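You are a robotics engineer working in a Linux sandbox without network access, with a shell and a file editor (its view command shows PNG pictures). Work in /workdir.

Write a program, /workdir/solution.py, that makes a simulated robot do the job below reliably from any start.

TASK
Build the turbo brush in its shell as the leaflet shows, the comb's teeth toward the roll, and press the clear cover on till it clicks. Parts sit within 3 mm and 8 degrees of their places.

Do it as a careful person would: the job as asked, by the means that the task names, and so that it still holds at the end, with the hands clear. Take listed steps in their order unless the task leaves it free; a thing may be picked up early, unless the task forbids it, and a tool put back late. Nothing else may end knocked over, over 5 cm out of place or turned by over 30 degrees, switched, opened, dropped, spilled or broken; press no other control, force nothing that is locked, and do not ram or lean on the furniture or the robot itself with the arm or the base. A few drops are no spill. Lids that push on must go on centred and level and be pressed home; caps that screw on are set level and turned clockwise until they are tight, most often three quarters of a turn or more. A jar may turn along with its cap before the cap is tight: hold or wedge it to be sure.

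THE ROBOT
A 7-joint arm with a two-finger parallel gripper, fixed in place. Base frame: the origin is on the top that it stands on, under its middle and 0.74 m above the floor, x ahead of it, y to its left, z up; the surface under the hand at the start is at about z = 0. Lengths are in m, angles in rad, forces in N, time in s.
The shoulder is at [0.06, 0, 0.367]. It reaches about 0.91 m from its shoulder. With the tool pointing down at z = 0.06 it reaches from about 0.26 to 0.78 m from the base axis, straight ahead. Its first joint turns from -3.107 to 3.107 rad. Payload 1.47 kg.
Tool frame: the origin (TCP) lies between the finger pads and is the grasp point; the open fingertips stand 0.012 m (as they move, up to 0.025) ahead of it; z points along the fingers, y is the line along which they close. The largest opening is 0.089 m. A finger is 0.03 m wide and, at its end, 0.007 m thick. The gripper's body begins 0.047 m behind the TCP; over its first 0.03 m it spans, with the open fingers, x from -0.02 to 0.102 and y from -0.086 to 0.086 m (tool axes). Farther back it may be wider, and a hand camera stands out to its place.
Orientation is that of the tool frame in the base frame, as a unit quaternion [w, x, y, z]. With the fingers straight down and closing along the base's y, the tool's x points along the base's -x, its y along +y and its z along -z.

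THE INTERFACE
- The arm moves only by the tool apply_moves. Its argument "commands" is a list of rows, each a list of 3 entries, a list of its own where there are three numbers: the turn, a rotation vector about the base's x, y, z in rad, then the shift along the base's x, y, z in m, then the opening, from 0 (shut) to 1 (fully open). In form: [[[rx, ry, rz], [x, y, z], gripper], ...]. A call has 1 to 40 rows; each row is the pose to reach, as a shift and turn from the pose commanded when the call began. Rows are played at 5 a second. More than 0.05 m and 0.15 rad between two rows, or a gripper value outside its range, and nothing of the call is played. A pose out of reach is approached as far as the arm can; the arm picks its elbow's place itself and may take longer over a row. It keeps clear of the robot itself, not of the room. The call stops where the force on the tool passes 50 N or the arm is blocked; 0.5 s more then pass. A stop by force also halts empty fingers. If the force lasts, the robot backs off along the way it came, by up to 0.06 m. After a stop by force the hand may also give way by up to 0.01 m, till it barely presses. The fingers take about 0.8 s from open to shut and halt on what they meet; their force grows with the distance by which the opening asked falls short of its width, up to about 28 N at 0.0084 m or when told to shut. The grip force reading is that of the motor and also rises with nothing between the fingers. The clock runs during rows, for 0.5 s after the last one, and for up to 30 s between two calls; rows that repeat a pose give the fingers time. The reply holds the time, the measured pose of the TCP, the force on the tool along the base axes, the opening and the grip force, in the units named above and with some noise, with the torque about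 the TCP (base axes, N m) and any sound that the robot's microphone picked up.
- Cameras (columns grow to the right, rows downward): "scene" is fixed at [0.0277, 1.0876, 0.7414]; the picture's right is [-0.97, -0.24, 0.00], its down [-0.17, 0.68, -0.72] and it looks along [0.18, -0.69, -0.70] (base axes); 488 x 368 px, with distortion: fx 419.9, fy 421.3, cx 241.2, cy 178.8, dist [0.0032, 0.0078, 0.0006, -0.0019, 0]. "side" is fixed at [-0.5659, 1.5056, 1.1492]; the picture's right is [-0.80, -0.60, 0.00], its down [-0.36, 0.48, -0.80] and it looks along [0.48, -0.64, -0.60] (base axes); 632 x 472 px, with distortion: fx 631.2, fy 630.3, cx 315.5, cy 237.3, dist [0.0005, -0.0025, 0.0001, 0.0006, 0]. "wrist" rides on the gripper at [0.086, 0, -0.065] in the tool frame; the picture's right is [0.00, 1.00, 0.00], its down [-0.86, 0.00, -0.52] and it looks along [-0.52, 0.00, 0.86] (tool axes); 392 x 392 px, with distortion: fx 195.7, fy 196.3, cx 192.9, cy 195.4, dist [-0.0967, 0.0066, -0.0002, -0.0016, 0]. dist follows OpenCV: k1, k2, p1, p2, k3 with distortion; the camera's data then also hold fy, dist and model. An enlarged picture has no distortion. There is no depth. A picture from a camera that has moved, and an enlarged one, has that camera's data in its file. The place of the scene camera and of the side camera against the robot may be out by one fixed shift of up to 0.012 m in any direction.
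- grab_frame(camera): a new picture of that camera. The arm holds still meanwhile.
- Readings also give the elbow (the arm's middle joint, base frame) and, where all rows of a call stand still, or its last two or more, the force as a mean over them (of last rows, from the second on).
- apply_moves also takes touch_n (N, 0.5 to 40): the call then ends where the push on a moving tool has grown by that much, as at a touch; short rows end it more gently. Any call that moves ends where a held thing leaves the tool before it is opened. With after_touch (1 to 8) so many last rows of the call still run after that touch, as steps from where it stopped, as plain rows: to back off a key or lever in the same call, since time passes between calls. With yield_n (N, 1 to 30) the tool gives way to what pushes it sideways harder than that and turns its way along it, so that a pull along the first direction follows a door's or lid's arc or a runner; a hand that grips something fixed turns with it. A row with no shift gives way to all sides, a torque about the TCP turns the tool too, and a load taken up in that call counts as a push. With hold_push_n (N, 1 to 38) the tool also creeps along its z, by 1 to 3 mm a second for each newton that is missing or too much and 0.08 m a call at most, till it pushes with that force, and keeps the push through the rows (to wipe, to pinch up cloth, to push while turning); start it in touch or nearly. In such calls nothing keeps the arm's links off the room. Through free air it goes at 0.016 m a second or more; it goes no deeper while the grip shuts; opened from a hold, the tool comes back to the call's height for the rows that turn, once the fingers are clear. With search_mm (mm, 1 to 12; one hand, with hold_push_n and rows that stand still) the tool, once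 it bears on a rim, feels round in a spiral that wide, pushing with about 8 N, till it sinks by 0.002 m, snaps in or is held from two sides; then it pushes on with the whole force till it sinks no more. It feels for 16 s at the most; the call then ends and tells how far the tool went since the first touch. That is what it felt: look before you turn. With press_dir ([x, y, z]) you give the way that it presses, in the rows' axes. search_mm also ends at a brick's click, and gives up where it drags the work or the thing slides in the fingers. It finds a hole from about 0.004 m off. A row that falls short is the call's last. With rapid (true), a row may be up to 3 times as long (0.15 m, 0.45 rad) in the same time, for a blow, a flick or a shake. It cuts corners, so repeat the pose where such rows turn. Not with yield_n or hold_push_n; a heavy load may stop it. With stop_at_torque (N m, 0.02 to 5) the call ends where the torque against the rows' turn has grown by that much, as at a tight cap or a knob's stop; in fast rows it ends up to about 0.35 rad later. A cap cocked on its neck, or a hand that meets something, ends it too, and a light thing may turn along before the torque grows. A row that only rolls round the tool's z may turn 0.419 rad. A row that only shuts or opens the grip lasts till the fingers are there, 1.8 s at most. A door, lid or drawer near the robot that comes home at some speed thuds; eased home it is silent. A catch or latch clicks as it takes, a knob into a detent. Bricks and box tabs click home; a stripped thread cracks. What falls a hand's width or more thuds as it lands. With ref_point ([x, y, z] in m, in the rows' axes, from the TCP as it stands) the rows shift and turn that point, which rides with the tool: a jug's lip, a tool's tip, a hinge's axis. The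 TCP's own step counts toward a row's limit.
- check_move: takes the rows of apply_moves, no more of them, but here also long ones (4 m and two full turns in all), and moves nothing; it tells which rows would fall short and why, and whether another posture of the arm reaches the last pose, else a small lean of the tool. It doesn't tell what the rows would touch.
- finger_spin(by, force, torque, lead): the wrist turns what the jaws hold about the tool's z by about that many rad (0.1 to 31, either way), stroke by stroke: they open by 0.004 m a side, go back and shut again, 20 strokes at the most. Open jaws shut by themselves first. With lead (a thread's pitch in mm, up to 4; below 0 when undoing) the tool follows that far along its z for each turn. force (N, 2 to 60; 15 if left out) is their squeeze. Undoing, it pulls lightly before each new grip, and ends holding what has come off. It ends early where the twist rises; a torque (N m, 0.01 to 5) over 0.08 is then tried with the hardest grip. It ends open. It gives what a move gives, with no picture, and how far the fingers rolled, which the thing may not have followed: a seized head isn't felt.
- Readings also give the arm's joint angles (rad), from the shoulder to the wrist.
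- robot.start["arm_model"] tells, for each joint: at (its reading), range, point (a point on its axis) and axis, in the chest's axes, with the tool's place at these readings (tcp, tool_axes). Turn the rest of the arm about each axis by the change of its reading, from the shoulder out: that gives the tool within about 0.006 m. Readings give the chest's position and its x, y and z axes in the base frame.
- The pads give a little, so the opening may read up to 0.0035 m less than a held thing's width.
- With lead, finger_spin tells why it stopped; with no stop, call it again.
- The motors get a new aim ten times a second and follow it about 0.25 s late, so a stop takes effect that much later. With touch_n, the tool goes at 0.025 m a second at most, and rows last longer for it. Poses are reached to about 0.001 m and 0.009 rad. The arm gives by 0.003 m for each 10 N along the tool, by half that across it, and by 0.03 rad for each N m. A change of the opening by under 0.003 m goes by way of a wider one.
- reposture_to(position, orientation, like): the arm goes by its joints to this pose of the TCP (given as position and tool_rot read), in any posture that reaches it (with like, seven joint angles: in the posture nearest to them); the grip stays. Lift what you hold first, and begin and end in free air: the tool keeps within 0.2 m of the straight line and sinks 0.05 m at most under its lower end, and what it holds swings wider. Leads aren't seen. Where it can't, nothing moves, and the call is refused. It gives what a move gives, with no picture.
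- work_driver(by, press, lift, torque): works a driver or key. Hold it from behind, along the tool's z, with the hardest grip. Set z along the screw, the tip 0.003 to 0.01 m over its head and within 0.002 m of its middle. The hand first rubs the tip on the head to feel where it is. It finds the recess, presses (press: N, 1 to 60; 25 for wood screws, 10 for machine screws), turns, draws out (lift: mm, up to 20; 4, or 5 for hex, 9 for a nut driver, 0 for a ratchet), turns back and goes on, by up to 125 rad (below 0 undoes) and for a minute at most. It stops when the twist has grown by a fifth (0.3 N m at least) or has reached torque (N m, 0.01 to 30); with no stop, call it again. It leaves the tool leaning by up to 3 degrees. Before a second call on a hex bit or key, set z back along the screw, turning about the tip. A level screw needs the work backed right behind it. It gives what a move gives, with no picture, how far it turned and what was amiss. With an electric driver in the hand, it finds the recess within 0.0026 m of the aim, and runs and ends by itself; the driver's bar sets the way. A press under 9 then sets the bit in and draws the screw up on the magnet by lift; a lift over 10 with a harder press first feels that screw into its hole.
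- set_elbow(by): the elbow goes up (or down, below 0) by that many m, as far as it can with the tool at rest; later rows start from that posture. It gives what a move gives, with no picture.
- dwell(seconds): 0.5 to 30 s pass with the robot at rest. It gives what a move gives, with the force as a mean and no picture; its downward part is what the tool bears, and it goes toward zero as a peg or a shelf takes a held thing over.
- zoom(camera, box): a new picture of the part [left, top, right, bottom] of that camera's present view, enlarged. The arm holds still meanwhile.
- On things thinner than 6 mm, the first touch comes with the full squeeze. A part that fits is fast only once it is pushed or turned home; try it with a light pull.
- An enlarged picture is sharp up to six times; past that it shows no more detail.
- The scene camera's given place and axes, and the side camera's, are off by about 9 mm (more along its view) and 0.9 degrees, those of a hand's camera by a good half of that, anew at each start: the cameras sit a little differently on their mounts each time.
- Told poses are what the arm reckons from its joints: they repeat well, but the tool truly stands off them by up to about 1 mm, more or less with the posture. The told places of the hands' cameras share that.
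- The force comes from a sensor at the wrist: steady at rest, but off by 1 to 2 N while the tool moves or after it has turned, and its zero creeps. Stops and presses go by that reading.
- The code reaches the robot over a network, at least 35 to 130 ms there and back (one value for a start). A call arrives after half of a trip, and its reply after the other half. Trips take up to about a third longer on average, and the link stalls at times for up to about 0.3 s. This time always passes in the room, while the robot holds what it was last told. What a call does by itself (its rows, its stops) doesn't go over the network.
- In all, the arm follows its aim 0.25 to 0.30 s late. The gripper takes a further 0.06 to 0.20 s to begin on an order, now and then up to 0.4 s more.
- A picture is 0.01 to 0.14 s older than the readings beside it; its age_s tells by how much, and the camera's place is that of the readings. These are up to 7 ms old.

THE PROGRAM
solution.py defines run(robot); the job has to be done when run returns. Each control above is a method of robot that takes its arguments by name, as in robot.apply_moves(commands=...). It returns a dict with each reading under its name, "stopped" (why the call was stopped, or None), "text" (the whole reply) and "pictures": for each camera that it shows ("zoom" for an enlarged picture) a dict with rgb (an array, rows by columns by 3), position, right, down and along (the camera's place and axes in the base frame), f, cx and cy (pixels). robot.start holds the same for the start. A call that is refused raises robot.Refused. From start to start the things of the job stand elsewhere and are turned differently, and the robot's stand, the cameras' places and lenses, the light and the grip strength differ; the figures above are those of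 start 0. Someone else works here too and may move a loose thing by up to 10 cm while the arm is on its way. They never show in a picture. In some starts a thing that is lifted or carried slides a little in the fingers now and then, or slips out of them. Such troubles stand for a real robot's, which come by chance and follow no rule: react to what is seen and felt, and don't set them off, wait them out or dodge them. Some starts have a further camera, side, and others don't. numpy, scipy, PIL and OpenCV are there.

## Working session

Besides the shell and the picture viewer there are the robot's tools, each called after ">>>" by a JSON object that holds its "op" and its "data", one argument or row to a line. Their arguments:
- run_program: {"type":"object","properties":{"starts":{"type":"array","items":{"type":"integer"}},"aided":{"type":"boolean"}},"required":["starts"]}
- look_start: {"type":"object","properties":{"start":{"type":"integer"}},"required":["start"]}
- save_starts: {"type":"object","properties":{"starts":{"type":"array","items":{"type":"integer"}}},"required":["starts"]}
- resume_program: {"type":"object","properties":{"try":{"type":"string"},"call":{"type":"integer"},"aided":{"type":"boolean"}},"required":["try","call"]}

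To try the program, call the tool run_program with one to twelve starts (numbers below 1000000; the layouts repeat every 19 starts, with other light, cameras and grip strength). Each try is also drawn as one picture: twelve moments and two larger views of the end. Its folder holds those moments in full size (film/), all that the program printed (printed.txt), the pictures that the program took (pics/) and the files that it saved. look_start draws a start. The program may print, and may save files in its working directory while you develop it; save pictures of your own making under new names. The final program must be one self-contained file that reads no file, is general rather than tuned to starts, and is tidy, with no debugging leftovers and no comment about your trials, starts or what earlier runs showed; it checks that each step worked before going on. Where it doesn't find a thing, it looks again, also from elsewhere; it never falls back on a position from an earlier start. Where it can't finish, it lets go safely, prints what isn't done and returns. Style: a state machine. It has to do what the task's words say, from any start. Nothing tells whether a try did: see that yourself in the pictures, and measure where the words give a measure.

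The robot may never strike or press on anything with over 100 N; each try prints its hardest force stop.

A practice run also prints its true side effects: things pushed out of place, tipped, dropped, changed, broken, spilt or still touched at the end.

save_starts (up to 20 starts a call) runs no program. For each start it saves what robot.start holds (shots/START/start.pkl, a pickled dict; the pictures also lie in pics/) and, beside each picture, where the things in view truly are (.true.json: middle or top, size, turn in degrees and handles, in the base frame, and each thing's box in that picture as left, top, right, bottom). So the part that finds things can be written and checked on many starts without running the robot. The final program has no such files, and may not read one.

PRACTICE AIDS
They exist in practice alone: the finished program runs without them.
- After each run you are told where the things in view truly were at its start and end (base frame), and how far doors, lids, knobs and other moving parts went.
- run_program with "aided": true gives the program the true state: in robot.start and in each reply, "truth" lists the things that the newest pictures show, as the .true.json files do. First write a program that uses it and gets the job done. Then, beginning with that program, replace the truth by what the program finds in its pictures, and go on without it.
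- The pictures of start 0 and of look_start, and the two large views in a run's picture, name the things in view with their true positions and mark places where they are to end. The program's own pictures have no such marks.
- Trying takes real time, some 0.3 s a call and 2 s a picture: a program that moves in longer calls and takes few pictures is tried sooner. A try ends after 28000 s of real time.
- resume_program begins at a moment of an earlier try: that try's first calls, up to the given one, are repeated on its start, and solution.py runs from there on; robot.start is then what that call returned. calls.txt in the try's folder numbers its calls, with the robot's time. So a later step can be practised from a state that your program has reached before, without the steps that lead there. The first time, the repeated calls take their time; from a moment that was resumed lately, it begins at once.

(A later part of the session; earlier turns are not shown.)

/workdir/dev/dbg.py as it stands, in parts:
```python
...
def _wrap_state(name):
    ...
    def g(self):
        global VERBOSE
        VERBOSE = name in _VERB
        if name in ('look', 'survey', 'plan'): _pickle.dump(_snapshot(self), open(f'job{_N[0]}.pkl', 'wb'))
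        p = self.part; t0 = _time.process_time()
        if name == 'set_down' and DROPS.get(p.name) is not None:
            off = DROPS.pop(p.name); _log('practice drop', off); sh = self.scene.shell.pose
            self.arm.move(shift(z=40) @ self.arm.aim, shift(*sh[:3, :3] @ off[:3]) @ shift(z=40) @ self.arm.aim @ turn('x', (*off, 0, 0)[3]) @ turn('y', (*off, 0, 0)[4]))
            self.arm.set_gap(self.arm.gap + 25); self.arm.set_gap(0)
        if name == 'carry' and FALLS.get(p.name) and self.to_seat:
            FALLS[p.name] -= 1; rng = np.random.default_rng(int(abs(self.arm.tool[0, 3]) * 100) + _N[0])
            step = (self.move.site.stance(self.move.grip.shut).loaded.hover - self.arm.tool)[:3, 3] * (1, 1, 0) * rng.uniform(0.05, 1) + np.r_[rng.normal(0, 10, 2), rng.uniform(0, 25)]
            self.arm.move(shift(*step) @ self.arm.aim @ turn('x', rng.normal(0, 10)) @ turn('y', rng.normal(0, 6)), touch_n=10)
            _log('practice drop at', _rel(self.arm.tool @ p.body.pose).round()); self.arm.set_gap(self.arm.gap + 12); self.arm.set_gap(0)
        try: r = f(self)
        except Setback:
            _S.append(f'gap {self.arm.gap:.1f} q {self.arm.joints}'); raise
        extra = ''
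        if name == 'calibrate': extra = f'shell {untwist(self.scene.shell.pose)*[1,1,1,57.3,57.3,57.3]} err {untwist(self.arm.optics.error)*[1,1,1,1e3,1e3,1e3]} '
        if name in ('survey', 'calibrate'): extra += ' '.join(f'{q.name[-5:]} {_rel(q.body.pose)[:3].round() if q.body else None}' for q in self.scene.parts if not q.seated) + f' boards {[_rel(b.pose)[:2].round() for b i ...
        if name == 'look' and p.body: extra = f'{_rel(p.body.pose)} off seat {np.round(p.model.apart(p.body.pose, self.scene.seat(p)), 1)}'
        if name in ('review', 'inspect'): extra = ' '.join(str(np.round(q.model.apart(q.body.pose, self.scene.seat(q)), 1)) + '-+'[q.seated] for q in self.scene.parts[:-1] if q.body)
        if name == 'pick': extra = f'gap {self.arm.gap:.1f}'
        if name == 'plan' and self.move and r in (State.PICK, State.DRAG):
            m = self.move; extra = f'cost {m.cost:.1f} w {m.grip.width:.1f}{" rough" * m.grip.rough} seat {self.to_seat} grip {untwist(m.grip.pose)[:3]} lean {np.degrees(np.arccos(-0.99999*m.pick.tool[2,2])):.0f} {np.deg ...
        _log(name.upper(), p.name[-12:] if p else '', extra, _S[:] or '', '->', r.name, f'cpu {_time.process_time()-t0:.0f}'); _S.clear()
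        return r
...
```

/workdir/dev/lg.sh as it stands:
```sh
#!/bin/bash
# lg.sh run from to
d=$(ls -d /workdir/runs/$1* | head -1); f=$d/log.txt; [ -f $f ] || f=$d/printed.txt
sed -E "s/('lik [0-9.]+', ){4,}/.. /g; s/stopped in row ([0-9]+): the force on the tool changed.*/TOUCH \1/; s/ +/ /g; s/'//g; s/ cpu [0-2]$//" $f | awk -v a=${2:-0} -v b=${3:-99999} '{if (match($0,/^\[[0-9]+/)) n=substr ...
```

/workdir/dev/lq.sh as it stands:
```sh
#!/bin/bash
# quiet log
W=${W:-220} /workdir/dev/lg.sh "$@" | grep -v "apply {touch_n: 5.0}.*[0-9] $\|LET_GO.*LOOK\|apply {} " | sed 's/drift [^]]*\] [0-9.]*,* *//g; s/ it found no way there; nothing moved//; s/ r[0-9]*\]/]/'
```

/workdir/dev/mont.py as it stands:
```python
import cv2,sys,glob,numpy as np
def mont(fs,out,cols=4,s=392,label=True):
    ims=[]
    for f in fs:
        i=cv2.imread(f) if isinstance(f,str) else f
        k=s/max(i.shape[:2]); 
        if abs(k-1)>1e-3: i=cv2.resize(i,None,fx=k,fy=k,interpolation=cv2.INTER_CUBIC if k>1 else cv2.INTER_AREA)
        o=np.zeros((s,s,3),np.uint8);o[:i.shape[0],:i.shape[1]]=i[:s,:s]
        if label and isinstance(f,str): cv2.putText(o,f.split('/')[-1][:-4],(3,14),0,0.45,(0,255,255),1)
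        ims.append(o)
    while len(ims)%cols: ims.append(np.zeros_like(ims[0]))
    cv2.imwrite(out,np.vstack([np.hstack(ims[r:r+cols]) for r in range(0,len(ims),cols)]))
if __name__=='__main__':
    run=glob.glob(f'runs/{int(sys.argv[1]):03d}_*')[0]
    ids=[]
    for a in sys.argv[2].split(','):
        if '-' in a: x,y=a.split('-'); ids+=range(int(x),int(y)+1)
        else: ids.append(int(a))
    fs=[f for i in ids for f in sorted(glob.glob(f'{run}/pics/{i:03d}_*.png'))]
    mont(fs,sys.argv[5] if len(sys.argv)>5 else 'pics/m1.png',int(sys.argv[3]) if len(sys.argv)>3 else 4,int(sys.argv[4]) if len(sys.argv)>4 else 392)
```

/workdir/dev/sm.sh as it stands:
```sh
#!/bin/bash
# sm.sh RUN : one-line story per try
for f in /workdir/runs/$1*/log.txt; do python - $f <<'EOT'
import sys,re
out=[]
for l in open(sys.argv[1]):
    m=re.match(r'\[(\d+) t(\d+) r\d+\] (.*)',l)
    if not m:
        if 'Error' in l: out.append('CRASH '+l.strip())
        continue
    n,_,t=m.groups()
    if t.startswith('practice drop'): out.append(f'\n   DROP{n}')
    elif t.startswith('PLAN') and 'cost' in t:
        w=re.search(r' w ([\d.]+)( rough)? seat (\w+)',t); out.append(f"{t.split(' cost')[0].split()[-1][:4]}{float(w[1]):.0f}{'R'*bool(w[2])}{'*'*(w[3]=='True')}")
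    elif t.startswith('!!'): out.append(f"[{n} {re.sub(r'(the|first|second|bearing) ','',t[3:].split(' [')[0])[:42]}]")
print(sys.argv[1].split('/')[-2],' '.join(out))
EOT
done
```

```bash
cd /workdir/dev; ./sm.sh 042; cat src/20_models.py; grep -h "INSPECT\|REVIEW" ../runs/042*/log.txt | cut -c1-260
```

```text
042_start1 bloc16 bloc8* bloc16* comb3* 
   DROP201 [205 CARRY: comb has slipped out] comb30 [269 PICK: fingers did not close on comb as the] comb30 comb7* roll32* gear38 gear8* turb43* neck35* cove14* 
   DROP570 [574 CARRY: cover has slipped out] cove14* 
   DROP639 [643 CARRY: cover has slipped out] cove14 cove14* [778 The brush is built and its cover is on. ]
042_start12 bloc8* bloc8R bloc8* comb3* 
   DROP205 [209 CARRY: comb has slipped out] comb5* roll32* gear8* turb43* neck35* cove14* 
   DROP555 [559 CARRY: cover has slipped out] cove14* 
   DROP632 [636 CARRY: cover has slipped out] [682 LOOK: cover is not where it was] cove14 cove14* [816 The brush is built and its cover is on. ]
042_start15 bloc8* bloc8* comb3* 
   DROP166 [170 CARRY: comb has slipped out] comb30 comb3* roll32* gear8* [428 SET_DOWN: gear does not go in] turb43* neck35* cove14* 
   DROP604 [608 CARRY: cover has slipped out] [654 LOOK: cover is not where it was] [686 LOOK: cover is not to be seen] cove14 cove14* 
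   DROP798 [802 CARRY: cover has slipped out] cove14* CRASH TypeError: string indices must be integers, not 'numpy.bool'
042_start17 bloc8* bloc16* comb3* 
   DROP190 [194 CARRY: comb has slipped out] comb30 comb7 [295 PICK: hand fell short (out of reach)] comb7 comb3* [399 SET_DOWN: comb does not go in] [417 CARRY: arm did not arrive (stopped in row ] comb0 comb0 comb30 [547 PICK: comb has slipped out] comb0 comb30 comb7 [669 PICK: hand fell short (stopped in row 6: a] comb7 comb3* roll32* gear8* turb43* neck35* cove14* 
   DROP990 [994 CARRY: cover has slipped out] cove14* 
   DROP1065 [1069 CARRY: cover has slipped out] cove14 cove14* [1214 The brush is built and its cover is on. ]
042_start218 bloc8* bloc8* comb3* 
   DROP160 [164 CARRY: comb has slipped out] comb3* roll32* gear8* turb43* neck35* cove14* 
   DROP465 [469 CARRY: cover has slipped out] cove14* 
   DROP534 [538 CARRY: cover has slipped out] [584 LOOK: cover is not where it was] cove14 cove14* [715 The brush is built and its cover is on. ]
042_start4 bloc8* bloc16* comb3* 
   DROP163 [167 CARRY: comb has slipped out] comb30 comb7* roll32* gear8* turb43* neck35* cove14* 
   DROP482 [486 CARRY: cover has slipped out] cove14* 
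   DROP557 [561 CARRY: cover has slipped out] cove14* [668 The brush is built and its cover is on. ]
042_start7 bloc8* bloc8* comb3* 
   DROP160 [164 CARRY: comb has slipped out] comb30 comb30 comb5* roll32* gear8* turb43* neck35* cove14* 
   DROP505 [509 CARRY: cover has slipped out] cove14* 
   DROP574 [578 CARRY: cover has slipped out] cove14 cove14* [701 The brush is built and its cover is on. ]
042_start9 bloc8* bloc8* comb3* 
   DROP160 [164 CARRY: comb has slipped out] comb3* roll32* gear8* [320 CARRY: arm did not arrive (held thing left] gear8* turb43* neck35* cove14* 
   DROP514 [518 CARRY: cover has slipped out] cove14* 
   DROP583 [587 CARRY: cover has slipped out] cove14* [681 The brush is built and its cover is on. ]


# ---------------------------------------------------------------------------------------------
# The things of the job and the robot's hand. The shell's y points to its neck, z = 0 is the table.
# ---------------------------------------------------------------------------------------------

def fork(thickness, width, notch, foot, seat, top, chamfer):
    """An upright with a notch for an axle along x."""
    ends = (-thickness / 2, thickness / 2)
    prong = [(notch / 2, foot), (width / 2, foot), (width / 2, top), (notch / 2 + chamfer, top), (notch / 2, top - 3)]
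    return both_sides([prism('x', ends, prong)], 'y') + [box(ends, (-notch / 2, notch / 2), (foot, seat))]


def comb_holder(foot):
    cheek = prism('x', (45.4, 50.5), [(2, foot), (4.5, foot), (4.5, foot + 13), (3.3, foot + 13), (2, foot + 10.3)])
    return both_sides([cheek], 'y') + [box((50.5, 53.5), (-4.5, 4.5), (foot, foot + 13))]


def neck_cradle(foot, top):
    """A trough along y."""
    ends = (-18.8, 18.8)
    cheek = prism('y', ends, [(7.3, foot), (21.9, foot), (21.9, top), (18.8, top), (7.3, top - 11.5)])
    return both_sides([cheek]) + [box((-7.3, 7.3), ends, (foot, top - 11.5))]


def make_shell():
    path = np.array([(0, -82), (78, -82), (86, -74), (86, 10), (36, 54), (21.9, 54)])
    inner = inset(path, 6.25)
    half = walls(path, [(0, 9), (0, 21), (4.5, 21), (4.5, 9)]) + walls(path, [(4.5, 9), (4.5, 26.9), (6.25, 26.9), (6.25, 9)])
    half += [prism('z', (9, 13), [*inner[:3], (79.75, -59), (0, -59)]), box((61.15, 79.75), (-59, -33), (9, 13)),
             prism('z', (9, 13), [(0, -33), (79.75, -33), *inner[3:5], (0, inner[4, 1])])]
    socket = (both_sides([prism('y', (-10.9, 10.9), [(4.3, 13), (6.2, 13), (6.2, 20), (4.3, 18)])])
              + both_sides([prism('x', (-6.2, 6.2), [(8.4, 13), (10.9, 13), (10.9, 20), (8.4, 17.5)])], 'y'))
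    half += moved(shift(67.3, -46), socket) + moved(shift(0, -69), comb_holder(13))
    solids = both_sides(half) + moved(shift(0, 63.15), neck_cradle(9, 28.9)) + [box((-19.7, 19.7), (37.3, 39.1), (13, 16.8))]
    for x, y in (-67, -16), (-45.5, -16), (-45.5, 11), (22.8, 11):
        solids += moved(shift(x, y), fork(4, 12.7, 6.8, 13, 32.7, 42, 1.75))
    return Model(3.0, dark=solids)


def make_cover():
    path = np.array([(0, -68), (78, -68), (86, -60), (86, 24), (36, 68), (23, 68)])
    roof = (30.6, 31.8, 44.8, 44)
    dome = [(side * x, y, z) for (x, y), top in zip(path[1:], roof) for side in (-1, 1) for z in (6, top)]
    handle = prism('x', (-6.8, 6.8), [(-25.3, 37.2), (17.7, 43.8), (13.7, 58), (-21.8, 58)])
    rim = both_sides(walls(path, [(0, 0), (0, 6), (2.2, 6), (2.2, 0)]))
    return Model(3.0, contrast=0.7, purple=[handle], clear=[np.array(dome)], rim=rim)


def finger_reach(gap):
    """How far the fingertips stand ahead of the tool's origin."""
    return np.sqrt(55 ** 2 - (gap / 2 - 9) ** 2) - 29.9


@functools.lru_cache(maxsize=None)
def hand_model(gap):
    """The fingers at this opening, their links and the gripper's body, in the tool frame."""
    y, z = gap / 2, finger_reach(gap)
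    swing = np.arcsin((y - 9) / 55) + np.radians(27)
    knuckle = 35 + 55 * np.sin(swing), 55 * np.cos(swing) - 91
    finger = [box((-15.5, 15.5), (y, y + 7.4), (z - 39, z)), box((-9, 9), (y, y + 14.3), (z - 39, z - 9)),
              prism('x', (-14.5, 14.5), [(y + 2, z - 39), (y + 14, z - 39), (y + 18, z - 46), (27, -78), (13, -78)]),
              prism('x', (-8, 8), [(y + 14, z - 39), (y + 32, z - 57), knuckle, (45, -95), (20, -76)])]
    housing = np.vstack([box((-22, 22), (-43, 43), (-47,)), box((-25, 25), (-51, 51), (-54,)), box((-38, 38), (-51, 51), (-150,))])
    return Model(12.0, dark=both_sides(finger, 'y') + [housing, box((-58, -30), (-15, 15), (-120, -80))],
                 clear=[box((70, 102), (-17, 17), (-100, -47)), box((30, 80), (-8, 8), (-150, -90)), rod('z', (-290, -150), 96, 8)])


SPINS = [turn('x', angle) for angle in range(0, 360, 10)]
SHELL = make_shell()
SHELL_BOARD = Model(4.0, wood=[box((-99.8, 99.8), (-97.8, 95.7), (0, 8.6))],
                    white=both_sides([box((86.7, 96.4), (-65.9, 7.8), (8.6, 17.5))])
                    + [box((-29.8, 29.8), (-92.5, -82.7), (8.6, 17.5)), box((-18, 18), (82.2, 91.8), (8.6, 17.5))])
SHELL_ON_BOARD = Model(4.0, dark=SHELL.solids, wood=SHELL_BOARD.solids[:1], white=SHELL_BOARD.solids[1:])
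AXLE_BOARD = Model(4.0, wood=[box((-85, 85), (-130, 130), (0, 9))] + moved(shift(36, 81), neck_cradle(9, 28))
                   + [solid for x, y in ((-67.3, -95), (67.3, -95), (-31.2, -15), (37.2, -15), (-55.7, 75), (-34.2, 75))
                      for solid in moved(shift(x, y), fork(4, 12.7, 6.8, 9, 31, 37, 1.75))])
COMB_BOARD = Model(4.0, dark=[box((-75, 75), (-78, 22), (0, 9))] + both_sides(comb_holder(9)))
ROOM = Model(200.0, clear=[box((-900, 1200), (445, 900), (0, 1200)), prism('x', (400, 1200), [(215, 0), (415, 275), (415, 0)]),
                           prism('y', (-130, 220), [(450, 0), (450, 25), (680, 100), (1200, 300), (1200, 0)])])
LEAFLET = Model(15.0, white=[prism('x', (-210, 210), [(-96, 0), (96, 265), (96, 0)])])
STAND = Model(8.0, dark=[box((-140, 139), (-130, 216), (68, 103)), rod('z', (0, 68), 220),
                         carry(shift(-85, 160), rod('z', (103, 600), 70, 8))],
              white=moved(shift(60), [rod('z', (103, 116), 130), rod('z', (116, 240), 104), rod('z', (240, 430), 190)]))

BLOCK = Model(1.2, [np.eye(4), turn('z', 180)], brass=fork(8, 16, 6.7, 0, 12, 25, 2.8))
COMB = Model(1.8, [np.eye(4), shift(z=30) @ turn('y', 180)], red=[box((-49.8, 49.8), (-1.5, 1.5), (0, 30))]
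             + [prism('x', (x - 1.1, x + 1.1), [(1.3, 7.65), (5.5, 15), (1.3, 22.35)]) for x in range(-40, 41, 5)])
ROLL = Model(2.0, SPINS, purple=[rod('x', (-48.1, -45), 32.1, 28), rod('x', (-45, 56.9), 21, 24),
                                 rod('x', (56.9, 60), 32.1, 28), rod('x', (60, 63.1), 10.8, 16)],
             white=[rod('x', (-60.1, -52), 27.2), rod('x', (-63.1, -48), 10.8, 16)], steel=[rod('x', (-73.8, 73.8), 5.8, 16)])
GEAR = Model(1.5, SPINS + [turn('z', 180) @ spin for spin in SPINS],
             orange=[rod('x', (-8.35, 8.35), 10.8, 16), rod('x', (-4, 4), 37.6, 32)], steel=[rod('x', (-14.6, 14.6), 5.8, 16)])
TURBINE = Model(2.0, SPINS, green=[rod('x', (-26.4, -22.3), 10.8, 16), rod('x', (0.3, 32.4), 42.9, 32), rod('x', (32.4, 36.4), 10.8, 16)],
                brass=[rod('x', (-43.6, -35.6), 19.3)], steel=[rod('x', (-35.6, 44.4), 5.8, 16)])
NECK = Model(2.0, SPINS, grey=[rod('x', (-33, -28.7), 41, 32), rod('x', (-28.7, 33), 35, 32)],
             mark=[rod('x', (-33.1, 33.1), 30, 32)] + [rod('x', (x, x + 1.3), 35.6, 32) for x in (19, 23, 27)])
COVER = make_cover()
[239 t290 r461] LOOK comb [275.25   5.46  10.14 -71.49  21.75 -29.37] off seat [296.5  80.3]  -> REVIEW cpu 0
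[248 t317 r483] REVIEW comb [0.9 0.1]+ [0.6 0.4]+ [296.5  80.3]- [209.2   1.8]- [265.8   3. ]- [202.2   1.8]- [307.2 177.1]- ['drift [ 0.07 -0.07 -0.03] 0.70', 'drift [ 0.1  -0.02  0.05] 0.64', 'drift [ 0.15  0.05 -0.01] 0.70', 'lik 0.85', 'lik 0.78'] -> LOOK 
[539 t718 r965] LOOK cover [308.03 213.15   0.02   0.24   0.93 -93.99] off seat [383.2  94. ]  -> REVIEW cpu 0
[548 t733 r980] REVIEW cover [0.9 0.6]+ [0.5 1.6]+ [0.4 0.5]+ [0.4 0.1]+ [0.6 0.3]+ [1.  0.1]+ [0.9 0. ]+ ['drift [ 0.3  -0.21 -0.28] 0.63', 'drift [ 0.22 -0.09  0.24] 0.61', 'drift [ 0.45 -0.21 -0.05] 0.61', 'lik 0.73', 'lik 0.74', 'lik 0.69', 'lik 0.69', 'li
[608 t793 r1068] LOOK cover [102.3   51.05  13.77 -12.08   2.06 -93.58] off seat [127.   94.4]  -> REVIEW cpu 0
[617 t818 r1092] REVIEW cover [0.8 1.3]+ [0.6 2.5]+ [0.4 0.7]+ [0.5 0.4]+ [0.5 0.5]+ [1.  0.2]+ [0.8 0.3]+ ['drift [ 0.07 -0.24 -0.32] 0.60', 'drift [ 0.25 -0.06  0.17] 0.56', 'drift [ 0.36  0.16 -0.01] 0.58', 'lik 0.74', 'lik 0.66', 'lik 0.66', 'lik 0.69', 'l
[714 t964 r1281] LOOK cover [-120.39 -209.97   -0.13   -0.35    0.42 -135.62] off seat [230.9 135.6]  -> REVIEW cpu 0
[723 t975 r1291] REVIEW cover [0.7 0.9]+ [0.5 1.8]+ [0.6 0.9]+ [0.4 0.4]+ [0.8 0.6]+ [1.1 0. ]+ [1.1 0.1]+ ['drift [ 0.1  -0.13  0.31] 0.63', 'drift [ 0.54 -0.18  0.16] 0.57', 'drift [0.21 0.16 0.05] 0.63', 'lik 0.79', 'lik 0.77', 'lik 0.65', 'lik 0.69', 'lik 
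[768 t1044 r1365] LOOK cover [ -0.64 -13.78  20.93   0.2   -0.24   0.03] off seat [0.8 0.3] ['drift [ 0.07 -0.09  0.29] 0.42', 'drift [-0.03  0.48  0.2 ] 0.41', 'loc 0.71'] -> INSPECT cpu 4
[777 t1061 r1377] INSPECT  [0.8 1.5]+ [0.5 1.8]+ [0.5 0.1]+ [0.5 0.2]+ [0.7 0.3]+ [1.1 0.1]+ [0.9 0.3]+ ['drift [ 0.07 -0.1  -0.2 ] 0.39', 'drift [ 0.33 -0.12  0.06] 0.44', 'drift [ 0.54 -0.04 -0.16] 0.38'] -> PARK cpu 1
[249 t353 r567] LOOK comb [ 94.07 -40.72   1.8    3.03 125.23 114.31] off seat [107.8  85.3]  -> REVIEW cpu 0
[259 t386 r593] REVIEW comb [0.9 1.6]+ [1.  0.9]- [107.8  85.3]- [252.7   7.1]- [263.1   4.2]- [229.3   7.5]- [309.9  39.4]- ['drift [0.   0.35 0.96] 0.65', 'drift [-0.56 -0.41  1.23] 0.64', 'drift [-0.35  0.33  1.3 ] 0.66', 'lik 0.81', 'lik 0.35'] -> LOOK cpu
[516 t806 r1147] LOOK cover [221.46 120.99  -4.12   0.26  -0.34   0.09] off seat [260.4   0.4]  -> REVIEW cpu 0
[526 t820 r1162] REVIEW cover [1. 1.]+ [0.7 1.7]+ [0.4 0.8]+ [0.4 0.3]+ [0.7 0.6]+ [0.4 0.2]+ [0.9 0.2]+ ['drift [ 0.21 -0.15  1.08] 0.57', 'drift [-0.33  0.1   0.78] 0.62', 'drift [-2.46 -0.77  0.88] 0.66', 'lik 0.76', 'lik 0.78', 'lik 0.66', 'lik 0.67', 'lik
[593 t894 r1274] LOOK cover [135.95  88.2    9.88  -5.69   6.14  -0.38] off seat [174.7   8.4]  -> REVIEW cpu 0
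[603 t922 r1298] REVIEW cover [1.2 2.2]+ [0.5 3. ]+ [0.5 1. ]+ [0.4 0.3]+ [1.3 2. ]+ [0.6 0.3]+ [0.8 0.3]+ ['drift [ 0.21 -0.43  0.97] 0.56', 'drift [-0.46  0.05  1.16] 0.59', 'drift [-0.33 -1.32  0.52] 0.48', 'lik 0.63', 'lik 0.73', 'lik 0.59', 'lik 0.61', 'l
[749 t1164 r1590] LOOK cover [ 260.32 -210.44    1.05   -0.06   -0.2    43.7 ] off seat [326.7  43.7]  -> REVIEW cpu 0
[759 t1179 r1601] REVIEW cover [0.6 0.9]+ [0.6 1.1]+ [0.6 0.3]+ [0.4 0.3]+ [0.8 1.2]+ [1.1 0.1]+ [0.4 0.3]+ ['drift [-0.61  0.04  1.02] 0.63', 'drift [ 0.06 -0.19  1.02] 0.60', 'drift [-0.28  0.48  1.04] 0.62', 'lik 0.75', 'lik 0.71', 'lik 0.67', 'lik 0.69', '
[805 t1251 r1684] LOOK cover [ -0.4  -12.85  20.29   1.77   0.3    0.28] off seat [0.8 1.8] ['drift [-0.09  0.03  0.77] 0.39', 'drift [ 0.5  -0.2   0.79] 0.36', 'loc 0.71'] -> INSPECT cpu 4
[815 t1268 r1697] INSPECT  [0.4 0.8]+ [1. 1.]+ [1.1 0.4]+ [0.5 0.4]+ [0.4 1.5]+ [1.1 0.1]+ [0.5 0.1]+ ['drift [ 0.03 -0.32  1.01] 0.37', 'drift [-0.49 -0.15  0.69] 0.41', 'drift [-0.45  0.3   0.97] 0.35'] -> PARK cpu 1
[209 t262 r468] LOOK comb [211.7  -88.84   9.09 -39.41 -84.89 107.32] off seat [203.5 111.3]  -> REVIEW cpu 0
[219 t291 r489] REVIEW comb [1.  1.1]+ [0.5 0.2]+ [203.5 111.3]- [208.3   1.9]- [238.3   2.7]- [195.7   1.9]- [363.6  21. ]- ['drift [0.11 0.43 0.29] 0.69', 'drift [-0.35 -0.12  0.09] 0.70', 'drift [0.01 0.1  0.02] 0.68', 'lik 0.80', 'lik 0.81'] -> LOOK cpu 1
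[465 t652 r1003] LOOK turbine [-211.5    22.07   34.19    0.03    0.39    2.17] off seat [195.5   2.2]  -> REVIEW cpu 0
[476 t670 r1021] REVIEW turbine [0.8 0.8]+ [0.7 1.1]+ [0.6 0.3]+ [0.6 0.2]+ [0.1 0.9]+ [195.5   2.2]- [363.6  21. ]- ['drift [ 0.52 -0.45  0.54] 0.64', 'drift [ 0.26 -0.41 -0.19] 0.66', 'drift [ 0.33 -0.55  0.28] 0.63', 'lik 0.77', 'lik 0.74', 'lik 0.68', 'lik
[565 t792 r1179] LOOK cover [253.32  40.03  -0.77   0.5    0.   -21.02] off seat [259.8  21. ]  -> REVIEW cpu 0
[575 t808 r1196] REVIEW cover [0.8 0.8]+ [0.3 2.4]+ [0.7 0.2]+ [0.6 0.2]+ [0.2 0.4]+ [0.8 0.2]+ [0.9 0.1]+ ['drift [ 0.03 -0.09 -0.23] 0.60', 'drift [ 0.14 -0.35  0.18] 0.63', 'drift [0.52 0.15 0.31] 0.64', 'lik 0.77', 'lik 0.77', 'lik 0.69', 'lik 0.69', 'lik 
[759 t1105 r1580] LOOK cover [280.72  29.66   0.04  -0.3   -0.04  70.35] off seat [284.8  70.3]  -> REVIEW cpu 0
[769 t1118 r1592] REVIEW cover [0.8 1.2]+ [0.6 1. ]+ [0.9 5.8]+ [0.5 0.2]+ [0.4 0.5]+ [0.8 0.3]+ [1.  0.3]+ ['drift [ 0.64 -0.08  0.51] 0.61', 'drift [-0.08 -0.3  -0.33] 0.62', 'drift [ 0.42 -0.39  0.4 ] 0.60', 'lik 0.73', 'lik 0.75', 'lik 0.44', 'lik 0.70', '
[836 t1195 r1684] LOOK cover [163.98  13.57   9.51   7.49   5.    72.52] off seat [170.4  73.1]  -> REVIEW cpu 0
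[846 t1219 r1701] REVIEW cover [1.  1.8]+ [0.7 1.2]+ [1.  6.3]+ [0.5 0.1]+ [0.4 0.6]+ [0.8 0.3]+ [0.8 0.3]+ ['drift [ 0.12 -0.42 -0.05] 0.62', 'drift [ 0.27 -0.03  0.52] 0.62', 'drift [ 0.23 -0.65  0.38] 0.60', 'lik 0.74', 'lik 0.78', 'lik 0.41', 'lik 0.70', '
[886 t1280 r1760] LOOK cover [ -0.36 -13.89  19.98   0.36   0.27  -0.24] off seat [1.  0.5] ['drift [-0.28 -0.32 -0.34] 0.38', 'drift [-0.14 -0.96  0.2 ] 0.36', 'loc 0.69'] -> INSPECT cpu 4
[231 t304 r504] LOOK comb [174.32 -56.22  11.06 -42.06 -96.34 115.92] off seat [165.8 105.9]  -> REVIEW cpu 0
[241 t336 r529] REVIEW comb [0.8 0.8]+ [0.9 1.5]+ [165.8 105.9]- [210.2   0.6]- [241.8   0.4]- [197.2   0.5]- [369.9  81.2]- ['drift [ 0.97  0.91 -0.3 ] 0.68', 'drift [0.48 0.21 0.62] 0.68', 'drift [ 1.84 -1.3  -0.43] 0.67', 'lik 0.79', 'lik 0.81'] -> LOOK cpu
[332 t539 r828] LOOK comb [132.49 160.49   0.92   0.35   0.   101.88] off seat [262.2 101.9]  -> REVIEW cpu 0
[345 t560 r848] REVIEW comb [0.6 1.2]+ [0.9 2. ]+ [262.2 101.9]- [210.2   0.6]- [241.8   0.4]- [197.2   0.5]- [369.9  81.2]- ['drift [0.95 1.31 0.07] 0.66', 'drift [ 0.73 -0.46  0.08] 0.68', 'drift [ 1.97 -0.92 -0.08] 0.67', 'lik 0.81', 'lik 0.79'] -> LOOK cpu
[454 t691 r1047] LOOK comb [199.77 196.97   1.92   0.59 127.04 127.4 ] off seat [344.   90.2]  -> REVIEW cpu 0
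[467 t731 r1078] REVIEW comb [1.  0.7]+ [0.7 1.8]+ [344.   90.2]- [211.8   1. ]- [243.9   1.3]- [198.7   0.8]- [379.2  87.1]- ['drift [1.2  1.26 0.75] 0.66', 'drift [ 0.69 -0.05 -0.27] 0.66', 'drift [ 1.69 -0.14 -0.1 ] 0.66', 'lik 0.81', 'lik 0.81'] -> LOOK cp
[585 t930 r1366] LOOK comb [194.15 187.79   4.25   1.41 127.07 126.41] off seat [333.3  89.7]  -> REVIEW cpu 0
[596 t966 r1386] REVIEW comb [1.  1.2]+ [0.7 0.7]+ [333.3  89.7]- [210.6   1.3]- [243.1   0.3]- [197.6   0.7]- [378.  87.]- ['drift [ 0.68 -0.   -0.3 ] 0.67', 'drift [ 1.14  1.4  -0.  ] 0.68', 'drift [0.05 1.6  0.23] 0.68', 'lik 0.73', 'lik 0.74'] -> LOOK cpu 
[706 t1215 r1715] LOOK comb [131.58 160.64   0.48   0.62   0.17 101.67] off seat [261.9 101.7]  -> REVIEW cpu 0
[717 t1229 r1724] REVIEW comb [1.  1.1]+ [0.7 0.4]+ [261.9 101.7]- [210.6   1.3]- [243.1   0.3]- [197.6   0.7]- [378.  87.]- ['drift [ 0.69  0.02 -0.32] 0.68', 'drift [1.31 1.19 0.09] 0.68', 'drift [0.1  1.74 0.33] 0.67', 'lik 0.76', 'lik 0.73'] -> LOOK cpu 1
[948 t1598 r2129] LOOK cover [266.78  64.87  -2.64   0.65  -0.55 -14.37] off seat [278.8  14.4]  -> REVIEW cpu 0
[961 t1620 r2146] REVIEW cover [1.  1.3]+ [0.9 1.3]+ [0.8 0.1]+ [1.4 0.1]+ [0.4 0.4]+ [0.4 0.2]+ [0.8 0.2]+ ['drift [0.31 1.32 0.55] 0.59', 'drift [-0.21 -0.05 -0.29] 0.64', 'drift [ 1.22 -0.64 -0.07] 0.61', 'lik 0.74', 'lik 0.78', 'lik 0.66', 'lik 0.70', 'lik
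[1032 t1699 r2254] LOOK cover [126.49  34.24  14.68  -5.16   8.02 -15.38] off seat [140.3  18.1]  -> REVIEW cpu 0
[1043 t1727 r2278] REVIEW cover [1.1 1. ]+ [0.9 0.4]+ [0.9 0.4]+ [1.3 0. ]+ [0.4 0.7]+ [0.4 0.1]+ [1.  0.1]+ ['drift [-0.05 -0.21 -0.25] 0.61', 'drift [ 0.52  1.29 -0.02] 0.50', 'drift [-0.16  1.47  0.7 ] 0.57', 'lik 0.73', 'lik 0.50', 'lik 0.65', 'lik 0.66', 
[1142 t1880 r2492] LOOK cover [299.44  40.7    0.87   0.62   0.29  75.51] off seat [305.3  75.5]  -> REVIEW cpu 0
[1155 t1900 r2513] REVIEW cover [1.1 1. ]+ [0.9 1.1]+ [0.9 0.1]+ [1.2 0.1]+ [0.4 0.5]+ [0.4 0.3]+ [1.2 0.1]+ ['drift [0.28 1.39 0.36] 0.60', 'drift [ 0.09 -0.07 -0.4 ] 0.64', 'drift [ 1.11 -0.42  0.08] 0.60', 'lik 0.74', 'lik 0.78', 'lik 0.65', 'lik 0.69', 'li
[1202 t1973 r2610] LOOK cover [ -0.11 -13.68  20.62   0.29  -0.08   0.74] off seat [0.4 0.8] ['drift [ 0.49  1.12 -0.37] 0.41', 'drift [-0.21 -0.26 -0.14] 0.38', 'loc 0.77'] -> INSPECT cpu 4
[1213 t1991 r2625] INSPECT  [0.4 0.9]+ [1.2 1.4]+ [0.3 1. ]+ [1.2 0.1]+ [0.6 0.5]+ [0.8 0.1]+ [1.1 0.4]+ ['drift [0.06 0.17 0.32] 0.38', 'drift [ 0.69  1.25 -0.12] 0.39', 'drift [ 0.85 -0.72 -0.32] 0.34'] -> PARK cpu 1
[239 t311 r478] LOOK brush roll [-249.13  -63.59   34.55   -0.1    -0.21   -2.99] off seat [249.8   3. ]  -> REVIEW cpu 0
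[248 t324 r492] REVIEW brush roll [0.4 1.1]+ [1.2 1.3]+ [0.7 0.2]+ [249.8   3. ]- [261.7   2.6]- [230.1   2.9]- [303.3  50. ]- ['drift [-0.12  0.58 -0.34] 0.66', 'drift [-0.04  0.09 -0.19] 0.68', 'drift [-0.22  0.11 -0.1 ] 0.68', 'lik 0.82', 'lik 0.75', 'lik 0
[434 t607 r848] LOOK cover [296.3  177.88  -3.6    0.04  -0.15 -91.84] off seat [353.8  91.8]  -> REVIEW cpu 0
[443 t620 r860] REVIEW cover [0.5 0.6]+ [1.1 1.1]+ [0.5 0.1]+ [0.5 0.3]+ [0.4 0.3]+ [0.5 0.1]+ [0.7 0.1]+ ['drift [-0.47  0.15  0.05] 0.60', 'drift [-0.07  0.54 -0.25] 0.61', 'drift [-0.04  0.58 -0.17] 0.63', 'lik 0.79', 'lik 0.76', 'lik 0.69', 'lik 0.73', 'li
[503 t687 r950] LOOK cover [243.52 142.04  -1.9   -0.29   0.01 -93.48] off seat [290.3  93.5]  -> REVIEW cpu 0
[512 t708 r969] REVIEW cover [0.5 0.8]+ [1.1 1.1]+ [0.6 0.2]+ [0.5 0.3]+ [0.3 0.3]+ [0.5 0.2]+ [0.7 0.1]+ ['drift [-0.16  0.26 -0.14] 0.61', 'drift [ 0.2   0.28 -0.42] 0.62', 'drift [ 0.05  0.83 -0.07] 0.63', 'lik 0.77', 'lik 0.79', 'lik 0.70', 'lik 0.74', 'li
[647 t914 r1259] LOOK cover [ 110.65 -209.86   -0.92   -0.46    0.04   44.78] off seat [225.8  44.8]  -> REVIEW cpu 0
[656 t926 r1272] REVIEW cover [0.6 1. ]+ [1.1 1.3]+ [0.6 0.3]+ [0.6 0.3]+ [0.3 0.2]+ [0.5 0.2]+ [0.9 0.2]+ ['drift [-0.34  0.9  -0.18] 0.62', 'drift [-0.2   0.19 -0.06] 0.63', 'drift [-0.36  0.26 -0.21] 0.61', 'lik 0.77', 'lik 0.78', 'lik 0.71', 'lik 0.74', 'l
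[705 t992 r1345] LOOK cover [  0.06 -13.02  19.37   1.05  -0.25   0.13] off seat [1.7 1.1] ['drift [-0.26  0.05 -0.26] 0.40', 'drift [-0.46 -0.12 -0.55] 0.40', 'loc 0.73'] -> INSPECT cpu 3
[714 t1008 r1357] INSPECT  [0.5 1.3]+ [1.1 0.9]+ [0.6 0.8]+ [0.7 0.4]+ [0.6 0.7]+ [0.4 0.1]+ [0.6 0.1]+ ['drift [-0.31  0.11 -0.4 ] 0.39', 'drift [-0.37  0.24 -0.16] 0.39', 'drift [ 0.1   0.3  -0.46] 0.38'] -> PARK cpu 1
[276 t389 r593] LOOK brush roll [-208.03 -142.78   33.4     0.11   -0.04    3.07] off seat [229.5   3.1]  -> REVIEW cpu 0
[285 t402 r607] REVIEW brush roll [0.7 0.3]+ [0.6 1. ]+ [0.7 0.2]+ [229.5   3.1]- [210.2   4.6]- [210.7   2.8]- [121.   70.3]- ['drift [ 0.5  -0.14  0.71] 0.68', 'drift [ 0.31 -0.25 -0.14] 0.65', 'drift [ 0.27 -0.37  0.36] 0.69', 'lik 0.82', 'lik 0.77', 'lik 0
[445 t630 r901] LOOK cover [261.08 127.69   0.16   0.48  -0.83  -3.03] off seat [297.3   3.2]  -> REVIEW cpu 0
[454 t644 r914] REVIEW cover [0.7 0.7]+ [0.7 0.8]+ [0.8 0.6]+ [0.9 0.2]+ [0.4 0.4]+ [0.7 0.1]+ [1.1 0.2]+ ['drift [0.41 0.07 0.34] 0.64', 'drift [0.47 0.02 0.23] 0.58', 'drift [ 0.57 -0.12  0.27] 0.63', 'lik 0.78', 'lik 0.77', 'lik 0.68', 'lik 0.73', 'lik 0.69
[520 t719 r1014] LOOK cover [229.39 118.76  -1.93  -0.24  -0.2   -1.78] off seat [266.    1.8]  -> REVIEW cpu 0
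[529 t738 r1032] REVIEW cover [0.8 1.2]+ [0.4 1.2]+ [0.7 0.3]+ [0.8 0.2]+ [0.5 0.4]+ [0.8 0.2]+ [0.8 0.2]+ ['drift [ 0.4  -0.18  0.31] 0.58', 'drift [ 0.27 -0.17  0.37] 0.62', 'drift [-0.02 -0.01  0.32] 0.61', 'lik 0.78', 'lik 0.74', 'lik 0.65', 'lik 0.70', 'l
[595 t816 r1156] LOOK cover [111.05  48.05  18.66 -10.12   9.23  -3.97] off seat [133.8  14.3]  -> REVIEW cpu 0
[604 t843 r1179] REVIEW cover [0.6 1.6]+ [0.4 1.4]+ [0.6 0.3]+ [0.7 0.1]+ [0.4 0.6]+ [0.7 0.2]+ [0.4 0.6]+ ['drift [0.56 0.09 0.14] 0.54', 'drift [ 0.25 -0.01  0.13] 0.61', 'drift [ 0.44 -0.18  0.31] 0.60', 'lik 0.79', 'lik 0.74', 'lik 0.64', 'lik 0.68', 'lik 
[658 t919 r1293] LOOK cover [ -0.07 -13.73  20.88  -0.2   -0.03  -0.3 ] off seat [0.4 0.4] ['drift [-0.08  0.26 -0.11] 0.43', 'drift [ 0.04  0.04 -0.05] 0.43', 'loc 0.70'] -> INSPECT cpu 5
[667 t934 r1306] INSPECT  [0.3 2. ]+ [0.7 0.9]+ [0.8 0.2]+ [0.9 0.1]+ [0.5 0.4]+ [0.7 0.3]+ [0.8 0.3]+ ['drift [-0.16 -0.26  0.54] 0.37', 'drift [-0.11 -0.27  0.1 ] 0.46', 'drift [ 0.06 -0.13  0.28] 0.46'] -> PARK cpu 1
[198 t233 r402] LOOK comb [197.52 -37.84  13.63 -73.89  -6.87 -13.58] off seat [203.8  75.4]  -> REVIEW cpu 0
[207 t262 r423] REVIEW comb [0.8 0.6]+ [0.4 0.3]+ [203.8  75.4]- [199.6   0.6]- [222.4   2. ]- [184.3   0.5]- [ 66.6 144.6]- ['drift [-0.01  0.02 -0.12] 0.66', 'drift [-0.15  0.11 -0.17] 0.69', 'drift [-0.05  0.02 -0.03] 0.72', 'lik 0.83', 'lik 0.82'] -> LOOK 
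[474 t615 r844] LOOK cover [236.88 108.16   0.25   0.78  -0.14  -1.53] off seat [267.1   1.7]  -> REVIEW cpu 0
[483 t628 r857] REVIEW cover [0.6 0.2]+ [0.5 0.9]+ [0.4 0.2]+ [0.9 0.2]+ [0.6 0.5]+ [0.7 0.1]+ [1.3 0.2]+ ['drift [ 0.06  0.05 -0.3 ] 0.64', 'drift [0.08 0.03 0.01] 0.60', 'drift [-0.07  0.28  0.33] 0.62', 'lik 0.83', 'lik 0.81', 'lik 0.67', 'lik 0.72', 'lik 0
[543 t683 r932] LOOK cover [132.43 107.65   3.45  -2.53   3.11   4.64] off seat [182.7   6.1]  -> REVIEW cpu 0
[552 t702 r950] REVIEW cover [0.8 0.5]+ [0.6 0.7]+ [0.3 0.4]+ [0.9 0.2]+ [0.6 0.4]+ [0.6 0.1]+ [1.2 0.3]+ ['drift [ 0.03 -0.24 -0.05] 0.59', 'drift [-0.1  -0.1  -0.12] 0.62', 'drift [-0.31 -0.17  0.15] 0.64', 'lik 0.79', 'lik 0.76', 'lik 0.67', 'lik 0.71', 'li
[643 t820 r1105] LOOK cover [-109.72 -209.42    0.21    0.3    -0.08 -139.91] off seat [225.1 139.9]  -> REVIEW cpu 0
[652 t831 r1118] REVIEW cover [1.2 0.3]+ [0.7 0.6]+ [0.7 0.6]+ [1.4 0.5]+ [0.5 0.6]+ [0.7 0.2]+ [0.9 0.3]+ ['drift [ 0.15 -0.33 -0.1 ] 0.60', 'drift [-0.23 -0.14 -0.1 ] 0.63', 'drift [-0.12 -0.1  -0.04] 0.65', 'lik 0.80', 'lik 0.75', 'lik 0.70', 'lik 0.71', 'l
[691 t889 r1195] LOOK cover [ -0.08 -13.64  20.91   0.2    0.03   0.18] off seat [0.3 0.3] ['drift [-0.42 -0.09 -0.15] 0.46', 'drift [0.19 0.41 0.  ] 0.45', 'loc 0.77'] -> INSPECT cpu 3
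[700 t902 r1207] INSPECT  [1.1 0.7]+ [0.6 0.8]+ [0.6 0.2]+ [1.3 0.5]+ [0.6 0.3]+ [0.7 0.2]+ [1.  0.3]+ ['drift [ 0.1   0.03 -0.24] 0.40', 'drift [-0.3   0.19 -0.26] 0.47', 'drift [-0.16 -0.32 -0.15] 0.47'] -> PARK cpu 1
[198 t225 r402] LOOK comb [131.91  -4.06  16.49   0.7    6.85   1.52] off seat [148.6   7. ]  -> REVIEW cpu 0
[207 t254 r426] REVIEW comb [0.5 1. ]+ [0.7 0.4]+ [148.6   7. ]- [250.5   2.9]- [262.1   2.6]- [230.9   2.9]- [302.2  49.8]- ['drift [-0.05 -0.22 -0.14] 0.72', 'drift [-0.19 -0.16 -0.08] 0.69', 'drift [-0.27  0.23  0.28] 0.70', 'lik 0.81', 'lik 0.81'] -> LOOK 
[354 t444 r697] LOOK gear [-115.49   69.94   16.73    0.28    0.25  -88.87] off seat [106.1  88.9]  -> REVIEW cpu 0
[363 t469 r720] REVIEW gear [0.6 0.6]+ [0.6 0.5]+ [0.7 0.1]+ [0.7 0.1]+ [106.1  88.9]- [230.6   2.8]- [301.4  50.3]- ['drift [-0.06 -0.51 -0.11] 0.64', 'drift [ 0.49 -0.5  -0.21] 0.66', 'drift [ 0.02 -0.2   0.06] 0.68', 'lik 0.75', 'lik 0.78', 'lik 0.72', 'lik
[483 t616 r907] LOOK cover [295.75 176.79  -0.95  -0.5    0.31 -91.99] off seat [352.9  92. ]  -> REVIEW cpu 0
[492 t630 r920] REVIEW cover [0.7 1. ]+ [0.6 0.7]+ [0.9 0.2]+ [0.8 0.1]+ [0.2 0.3]+ [0.7 0.1]+ [0.7 0.3]+ ['drift [ 0.2  -0.74 -0.11] 0.63', 'drift [-0.19 -0.47  0.06] 0.64', 'drift [ 0.16 -0.03  0.28] 0.61', 'lik 0.78', 'lik 0.80', 'lik 0.67', 'lik 0.74', 'li
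[552 t693 r1010] LOOK cover [295.87 177.82  -0.77   0.35  -0.19 -92.03] off seat [353.1  92. ]  -> REVIEW cpu 0
[561 t714 r1029] REVIEW cover [0.5 1.2]+ [0.6 1.1]+ [0.7 0.1]+ [0.7 0.1]+ [0.3 0.2]+ [0.7 0.3]+ [0.9 0.3]+ ['drift [-0.14 -0.05  0.29] 0.64', 'drift [ 0.65 -0.49  0.13] 0.63', 'drift [ 0.18 -0.42 -0.3 ] 0.62', 'lik 0.74', 'lik 0.77', 'lik 0.72', 'lik 0.73', 'l
[621 t772 r1115] LOOK cover [214.98 147.6   -1.28  -0.04   0.14 -82.64] off seat [269.9  82.6]  -> REVIEW cpu 0
[630 t792 r1135] REVIEW cover [0.7 1.2]+ [0.8 0.7]+ [0.9 0.2]+ [1.  0.2]+ [0.3 0.2]+ [0.7 0.3]+ [0.7 0.2]+ ['drift [ 0.47 -0.43 -0.36] 0.64', 'drift [-0.17 -0.6  -0.09] 0.65', 'drift [ 0.26 -0.09  0.1 ] 0.62', 'lik 0.78', 'lik 0.78', 'lik 0.68', 'lik 0.73', 'l
[671 t854 r1223] LOOK cover [  0.13 -12.81  19.52   1.05  -0.47   0.05] off seat [1.6 1.1] ['drift [-0.14 -0.02 -0.43] 0.43', 'drift [ 0.2   0.46 -0.25] 0.39', 'loc 0.77'] -> INSPECT cpu 3
[680 t870 r1237] INSPECT  [0.5 1.5]+ [0.6 0.8]+ [0.7 0.4]+ [0.7 0.2]+ [0.5 0.6]+ [1.1 0.2]+ [0.8 0.3]+ ['drift [ 0.18 -0.09 -0.36] 0.40', 'drift [-0.23  0.13  0.05] 0.42', 'drift [0.23 0.51 0.1 ] 0.42'] -> PARK cpu 1
```

```bash
cd /workdir/dev; sed -i "s/'-+'\[q.seated\]/'-+'[bool(q.seated)]/" dbg.py; ls ../runs/042_start15/ | grep -E "^o(769|846|57[0-9])" | head -30; W=200 ./lq.sh 042_start15 590 770 | head -30
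```

```text
o575_132_like.jpg
o575_133_like.jpg
o575_134_like.jpg
o575_135_like.jpg
o575_136_like.jpg
o575_137_like.jpg
o575_138_like.jpg
o575_139_like.jpg
o575_140_like.jpg
o575_141_like.jpg
o575_142_like.jpg
o575_143_like.jpg
o575_144_like.jpg
o575_145_like.jpg
o575_146_like.jpg
o575_147_like.jpg
o575_148_like.jpg
o575_149_like.jpg
o575_150_like.jpg
o575_151_like.jpg
o575_152_like.jpg
o769_190_like.jpg
o769_191_like.jpg
o769_192_like.jpg
o769_193_like.jpg
o769_194_like.jpg
o769_195_like.jpg
o769_196_like.jpg
o769_197_like.jpg
o769_198_like.jpg
[594 t828] PLAN cover cost 0.1 w 13.6 seat True grip [ 0. -0.52 71.75] lean 9 10 to [ 0. -14. 21.] -> PICK
[603 t854] PICK cover gap 13.9 [edge 0.81, edge 0.81] -> CARRY
[604 t864] practice drop at [ 37. -21. 98. -1. -7. -20.]
[608 t868] !! CARRY: the cover has slipped out [hand 0.28 [-0. -0. 0. 0. 0. 0.], gap 0.0 q [-0.79 -0.22 -0.03 2.77 -0.3 0.7 2.92]]
[610 t870] RECOVER cover -> SURVEY
[642 t890] SURVEY cover cover [ 58. -15. 32.] boards [array([ 226., -124.]), array([-211., 38.])] [sea 0.35, sea 0.73, sea 0.56] -> LOOK cpu 20
[654 t931] !! LOOK: the cover is not where it was [loc 0.07, loc 0.12, 
[654 t931] RECOVER cover -> SURVEY
[686 t968] SURVEY cover cover None boards [array([ 226., -124.]), array([-211., 38.])] [sea 0.18, sea 0.70, sea 0.59] -> LOOK cpu 20
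[686 t968] !! LOOK: the cover is not to be seen [gap 4.0 q [-1.13 0.13 0.01 1.78 0.19 1.25 -1.7 ]]
[686 t968] RECOVER cover -> SURVEY
[705 t1001] refused reposture_to [-1.32 -0.48 0.01 2.31 0.07 1.06 -0.28] [-1.32 -0.76 0.03 2.62 0.07 1.12 -0.28] [ 175. -381. 420.] [ 151.71 -288.06 364.3 ]
[706 t1001] follow every row is in reach
[722 t1010] SURVEY cover cover [52. -3. 40.] boards [array([ 226., -124.]), array([-211., 38.])] [sea 0.48, sea 0.66, sea 0.57] -> LOOK cpu 15
[734 t1056] LOOK cover [ 41.11 -5.66 34.32 -3.41 22.67 -21.55] off seat [54.1 31.5] [loc 0.31, drift [ 
[740 t1056] PLAN cover cost 0.3 w 13.6 seat False grip [-0. -4. 72.06] lean 23 0 to [280. 30. -0.] -> PICK
[749 t1088] PICK cover gap 13.9 [edge 0.70, edge 0.70] -> CARRY
[753 t1095] CARRY cover [hand 0.69 [-0.4 0.6 -0.1 -0.2 0.1 -0.3]] -> SET_DOWN
[756 t1096] apply {touch_n: 2.5} [283.92 27.76 72.26] F [ 0.2 0. -0. ] T [-0.03 -0.01 0. ] 13.9 TOUCH 14
[756 t1100] SET_DOWN cover [hand 0.66 [ 0.1 0.2 0. 0.4 -0.4 0. ]] -> LET_GO
[759 t1105] LOOK cover [280.72 29.66 0.04 -0.3 -0.04 70.35] off seat [284.8 70.3] -> REVIEW
[769 t1118] REVIEW cover [0.8 1.2]+ [0.6 1. ]+ [0.9 5.8]+ [0.5 0.2]+ [0.4 0.5]+ [0.8 0.3]+ [1. 0.3]+ [
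```

```bash
cd /workdir/dev; python ov.py 042_start15 196-198 3 600; cat ov.py | head -20
```

```text
import sys,glob
sys.path.insert(0,'/workdir/dev')
from mont import mont
d=glob.glob(f'/workdir/runs/{sys.argv[1]}*')[0]; fs=[]
for a in sys.argv[2].split(','):
    x,y=(a.split('-')*2)[:2]
    fs+=[f for f in sorted(glob.glob(d+'/o*.jpg'),key=lambda f:int(f.split('/')[-1].split('_')[1])) if int(x)<=int(f.split('/')[-1][1:].split('_')[0])<=int(y)]
mont(fs[:24],'/workdir/pics/m1.png',int(sys.argv[3]) if len(sys.argv)>3 else 4,int(sys.argv[4]) if len(sys.argv)>4 else 392); print(len(fs))Traceback (most recent call last):
  File "/workdir/dev/ov.py", line 8, in <module>
    mont(fs[:24],'/workdir/pics/m1.png',int(sys.argv[3]) if len(sys.argv)>3 else 4,int(sys.argv[4]) if len(sys.argv)>4 else 392); print(len(fs))
    ~~~~^^^^^^^^^^^^^^^^^^^^^^^^^^^^^^^^^^^^^^^^^^^^^^^^^^^^^^^^^^^^^^^^^^^^^^^^^^^^^^^^^^^^^^^^^^^^^^^^^^^^^^^^^^^^^^^^^^^^^^^^
  File "/workdir/dev/mont.py", line 12, in mont
    cv2.imwrite(out,np.vstack([np.hstack(ims[r:r+cols]) for r in range(0,len(ims),cols)]))
                    ~~~~~~~~~^^^^^^^^^^^^^^^^^^^^^^^^^^^^^^^^^^^^^^^^^^^^^^^^^^^^^^^^^^^^
    return _nx.concatenate(arrs, 0, dtype=dtype, casting=casting)
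           ~~~~~~~~~~~~~~~^^^^^^^^^^^^^^^^^^^^^^^^^^^^^^^^^^^^^^^
ValueError: need at least one array to concatenate
```

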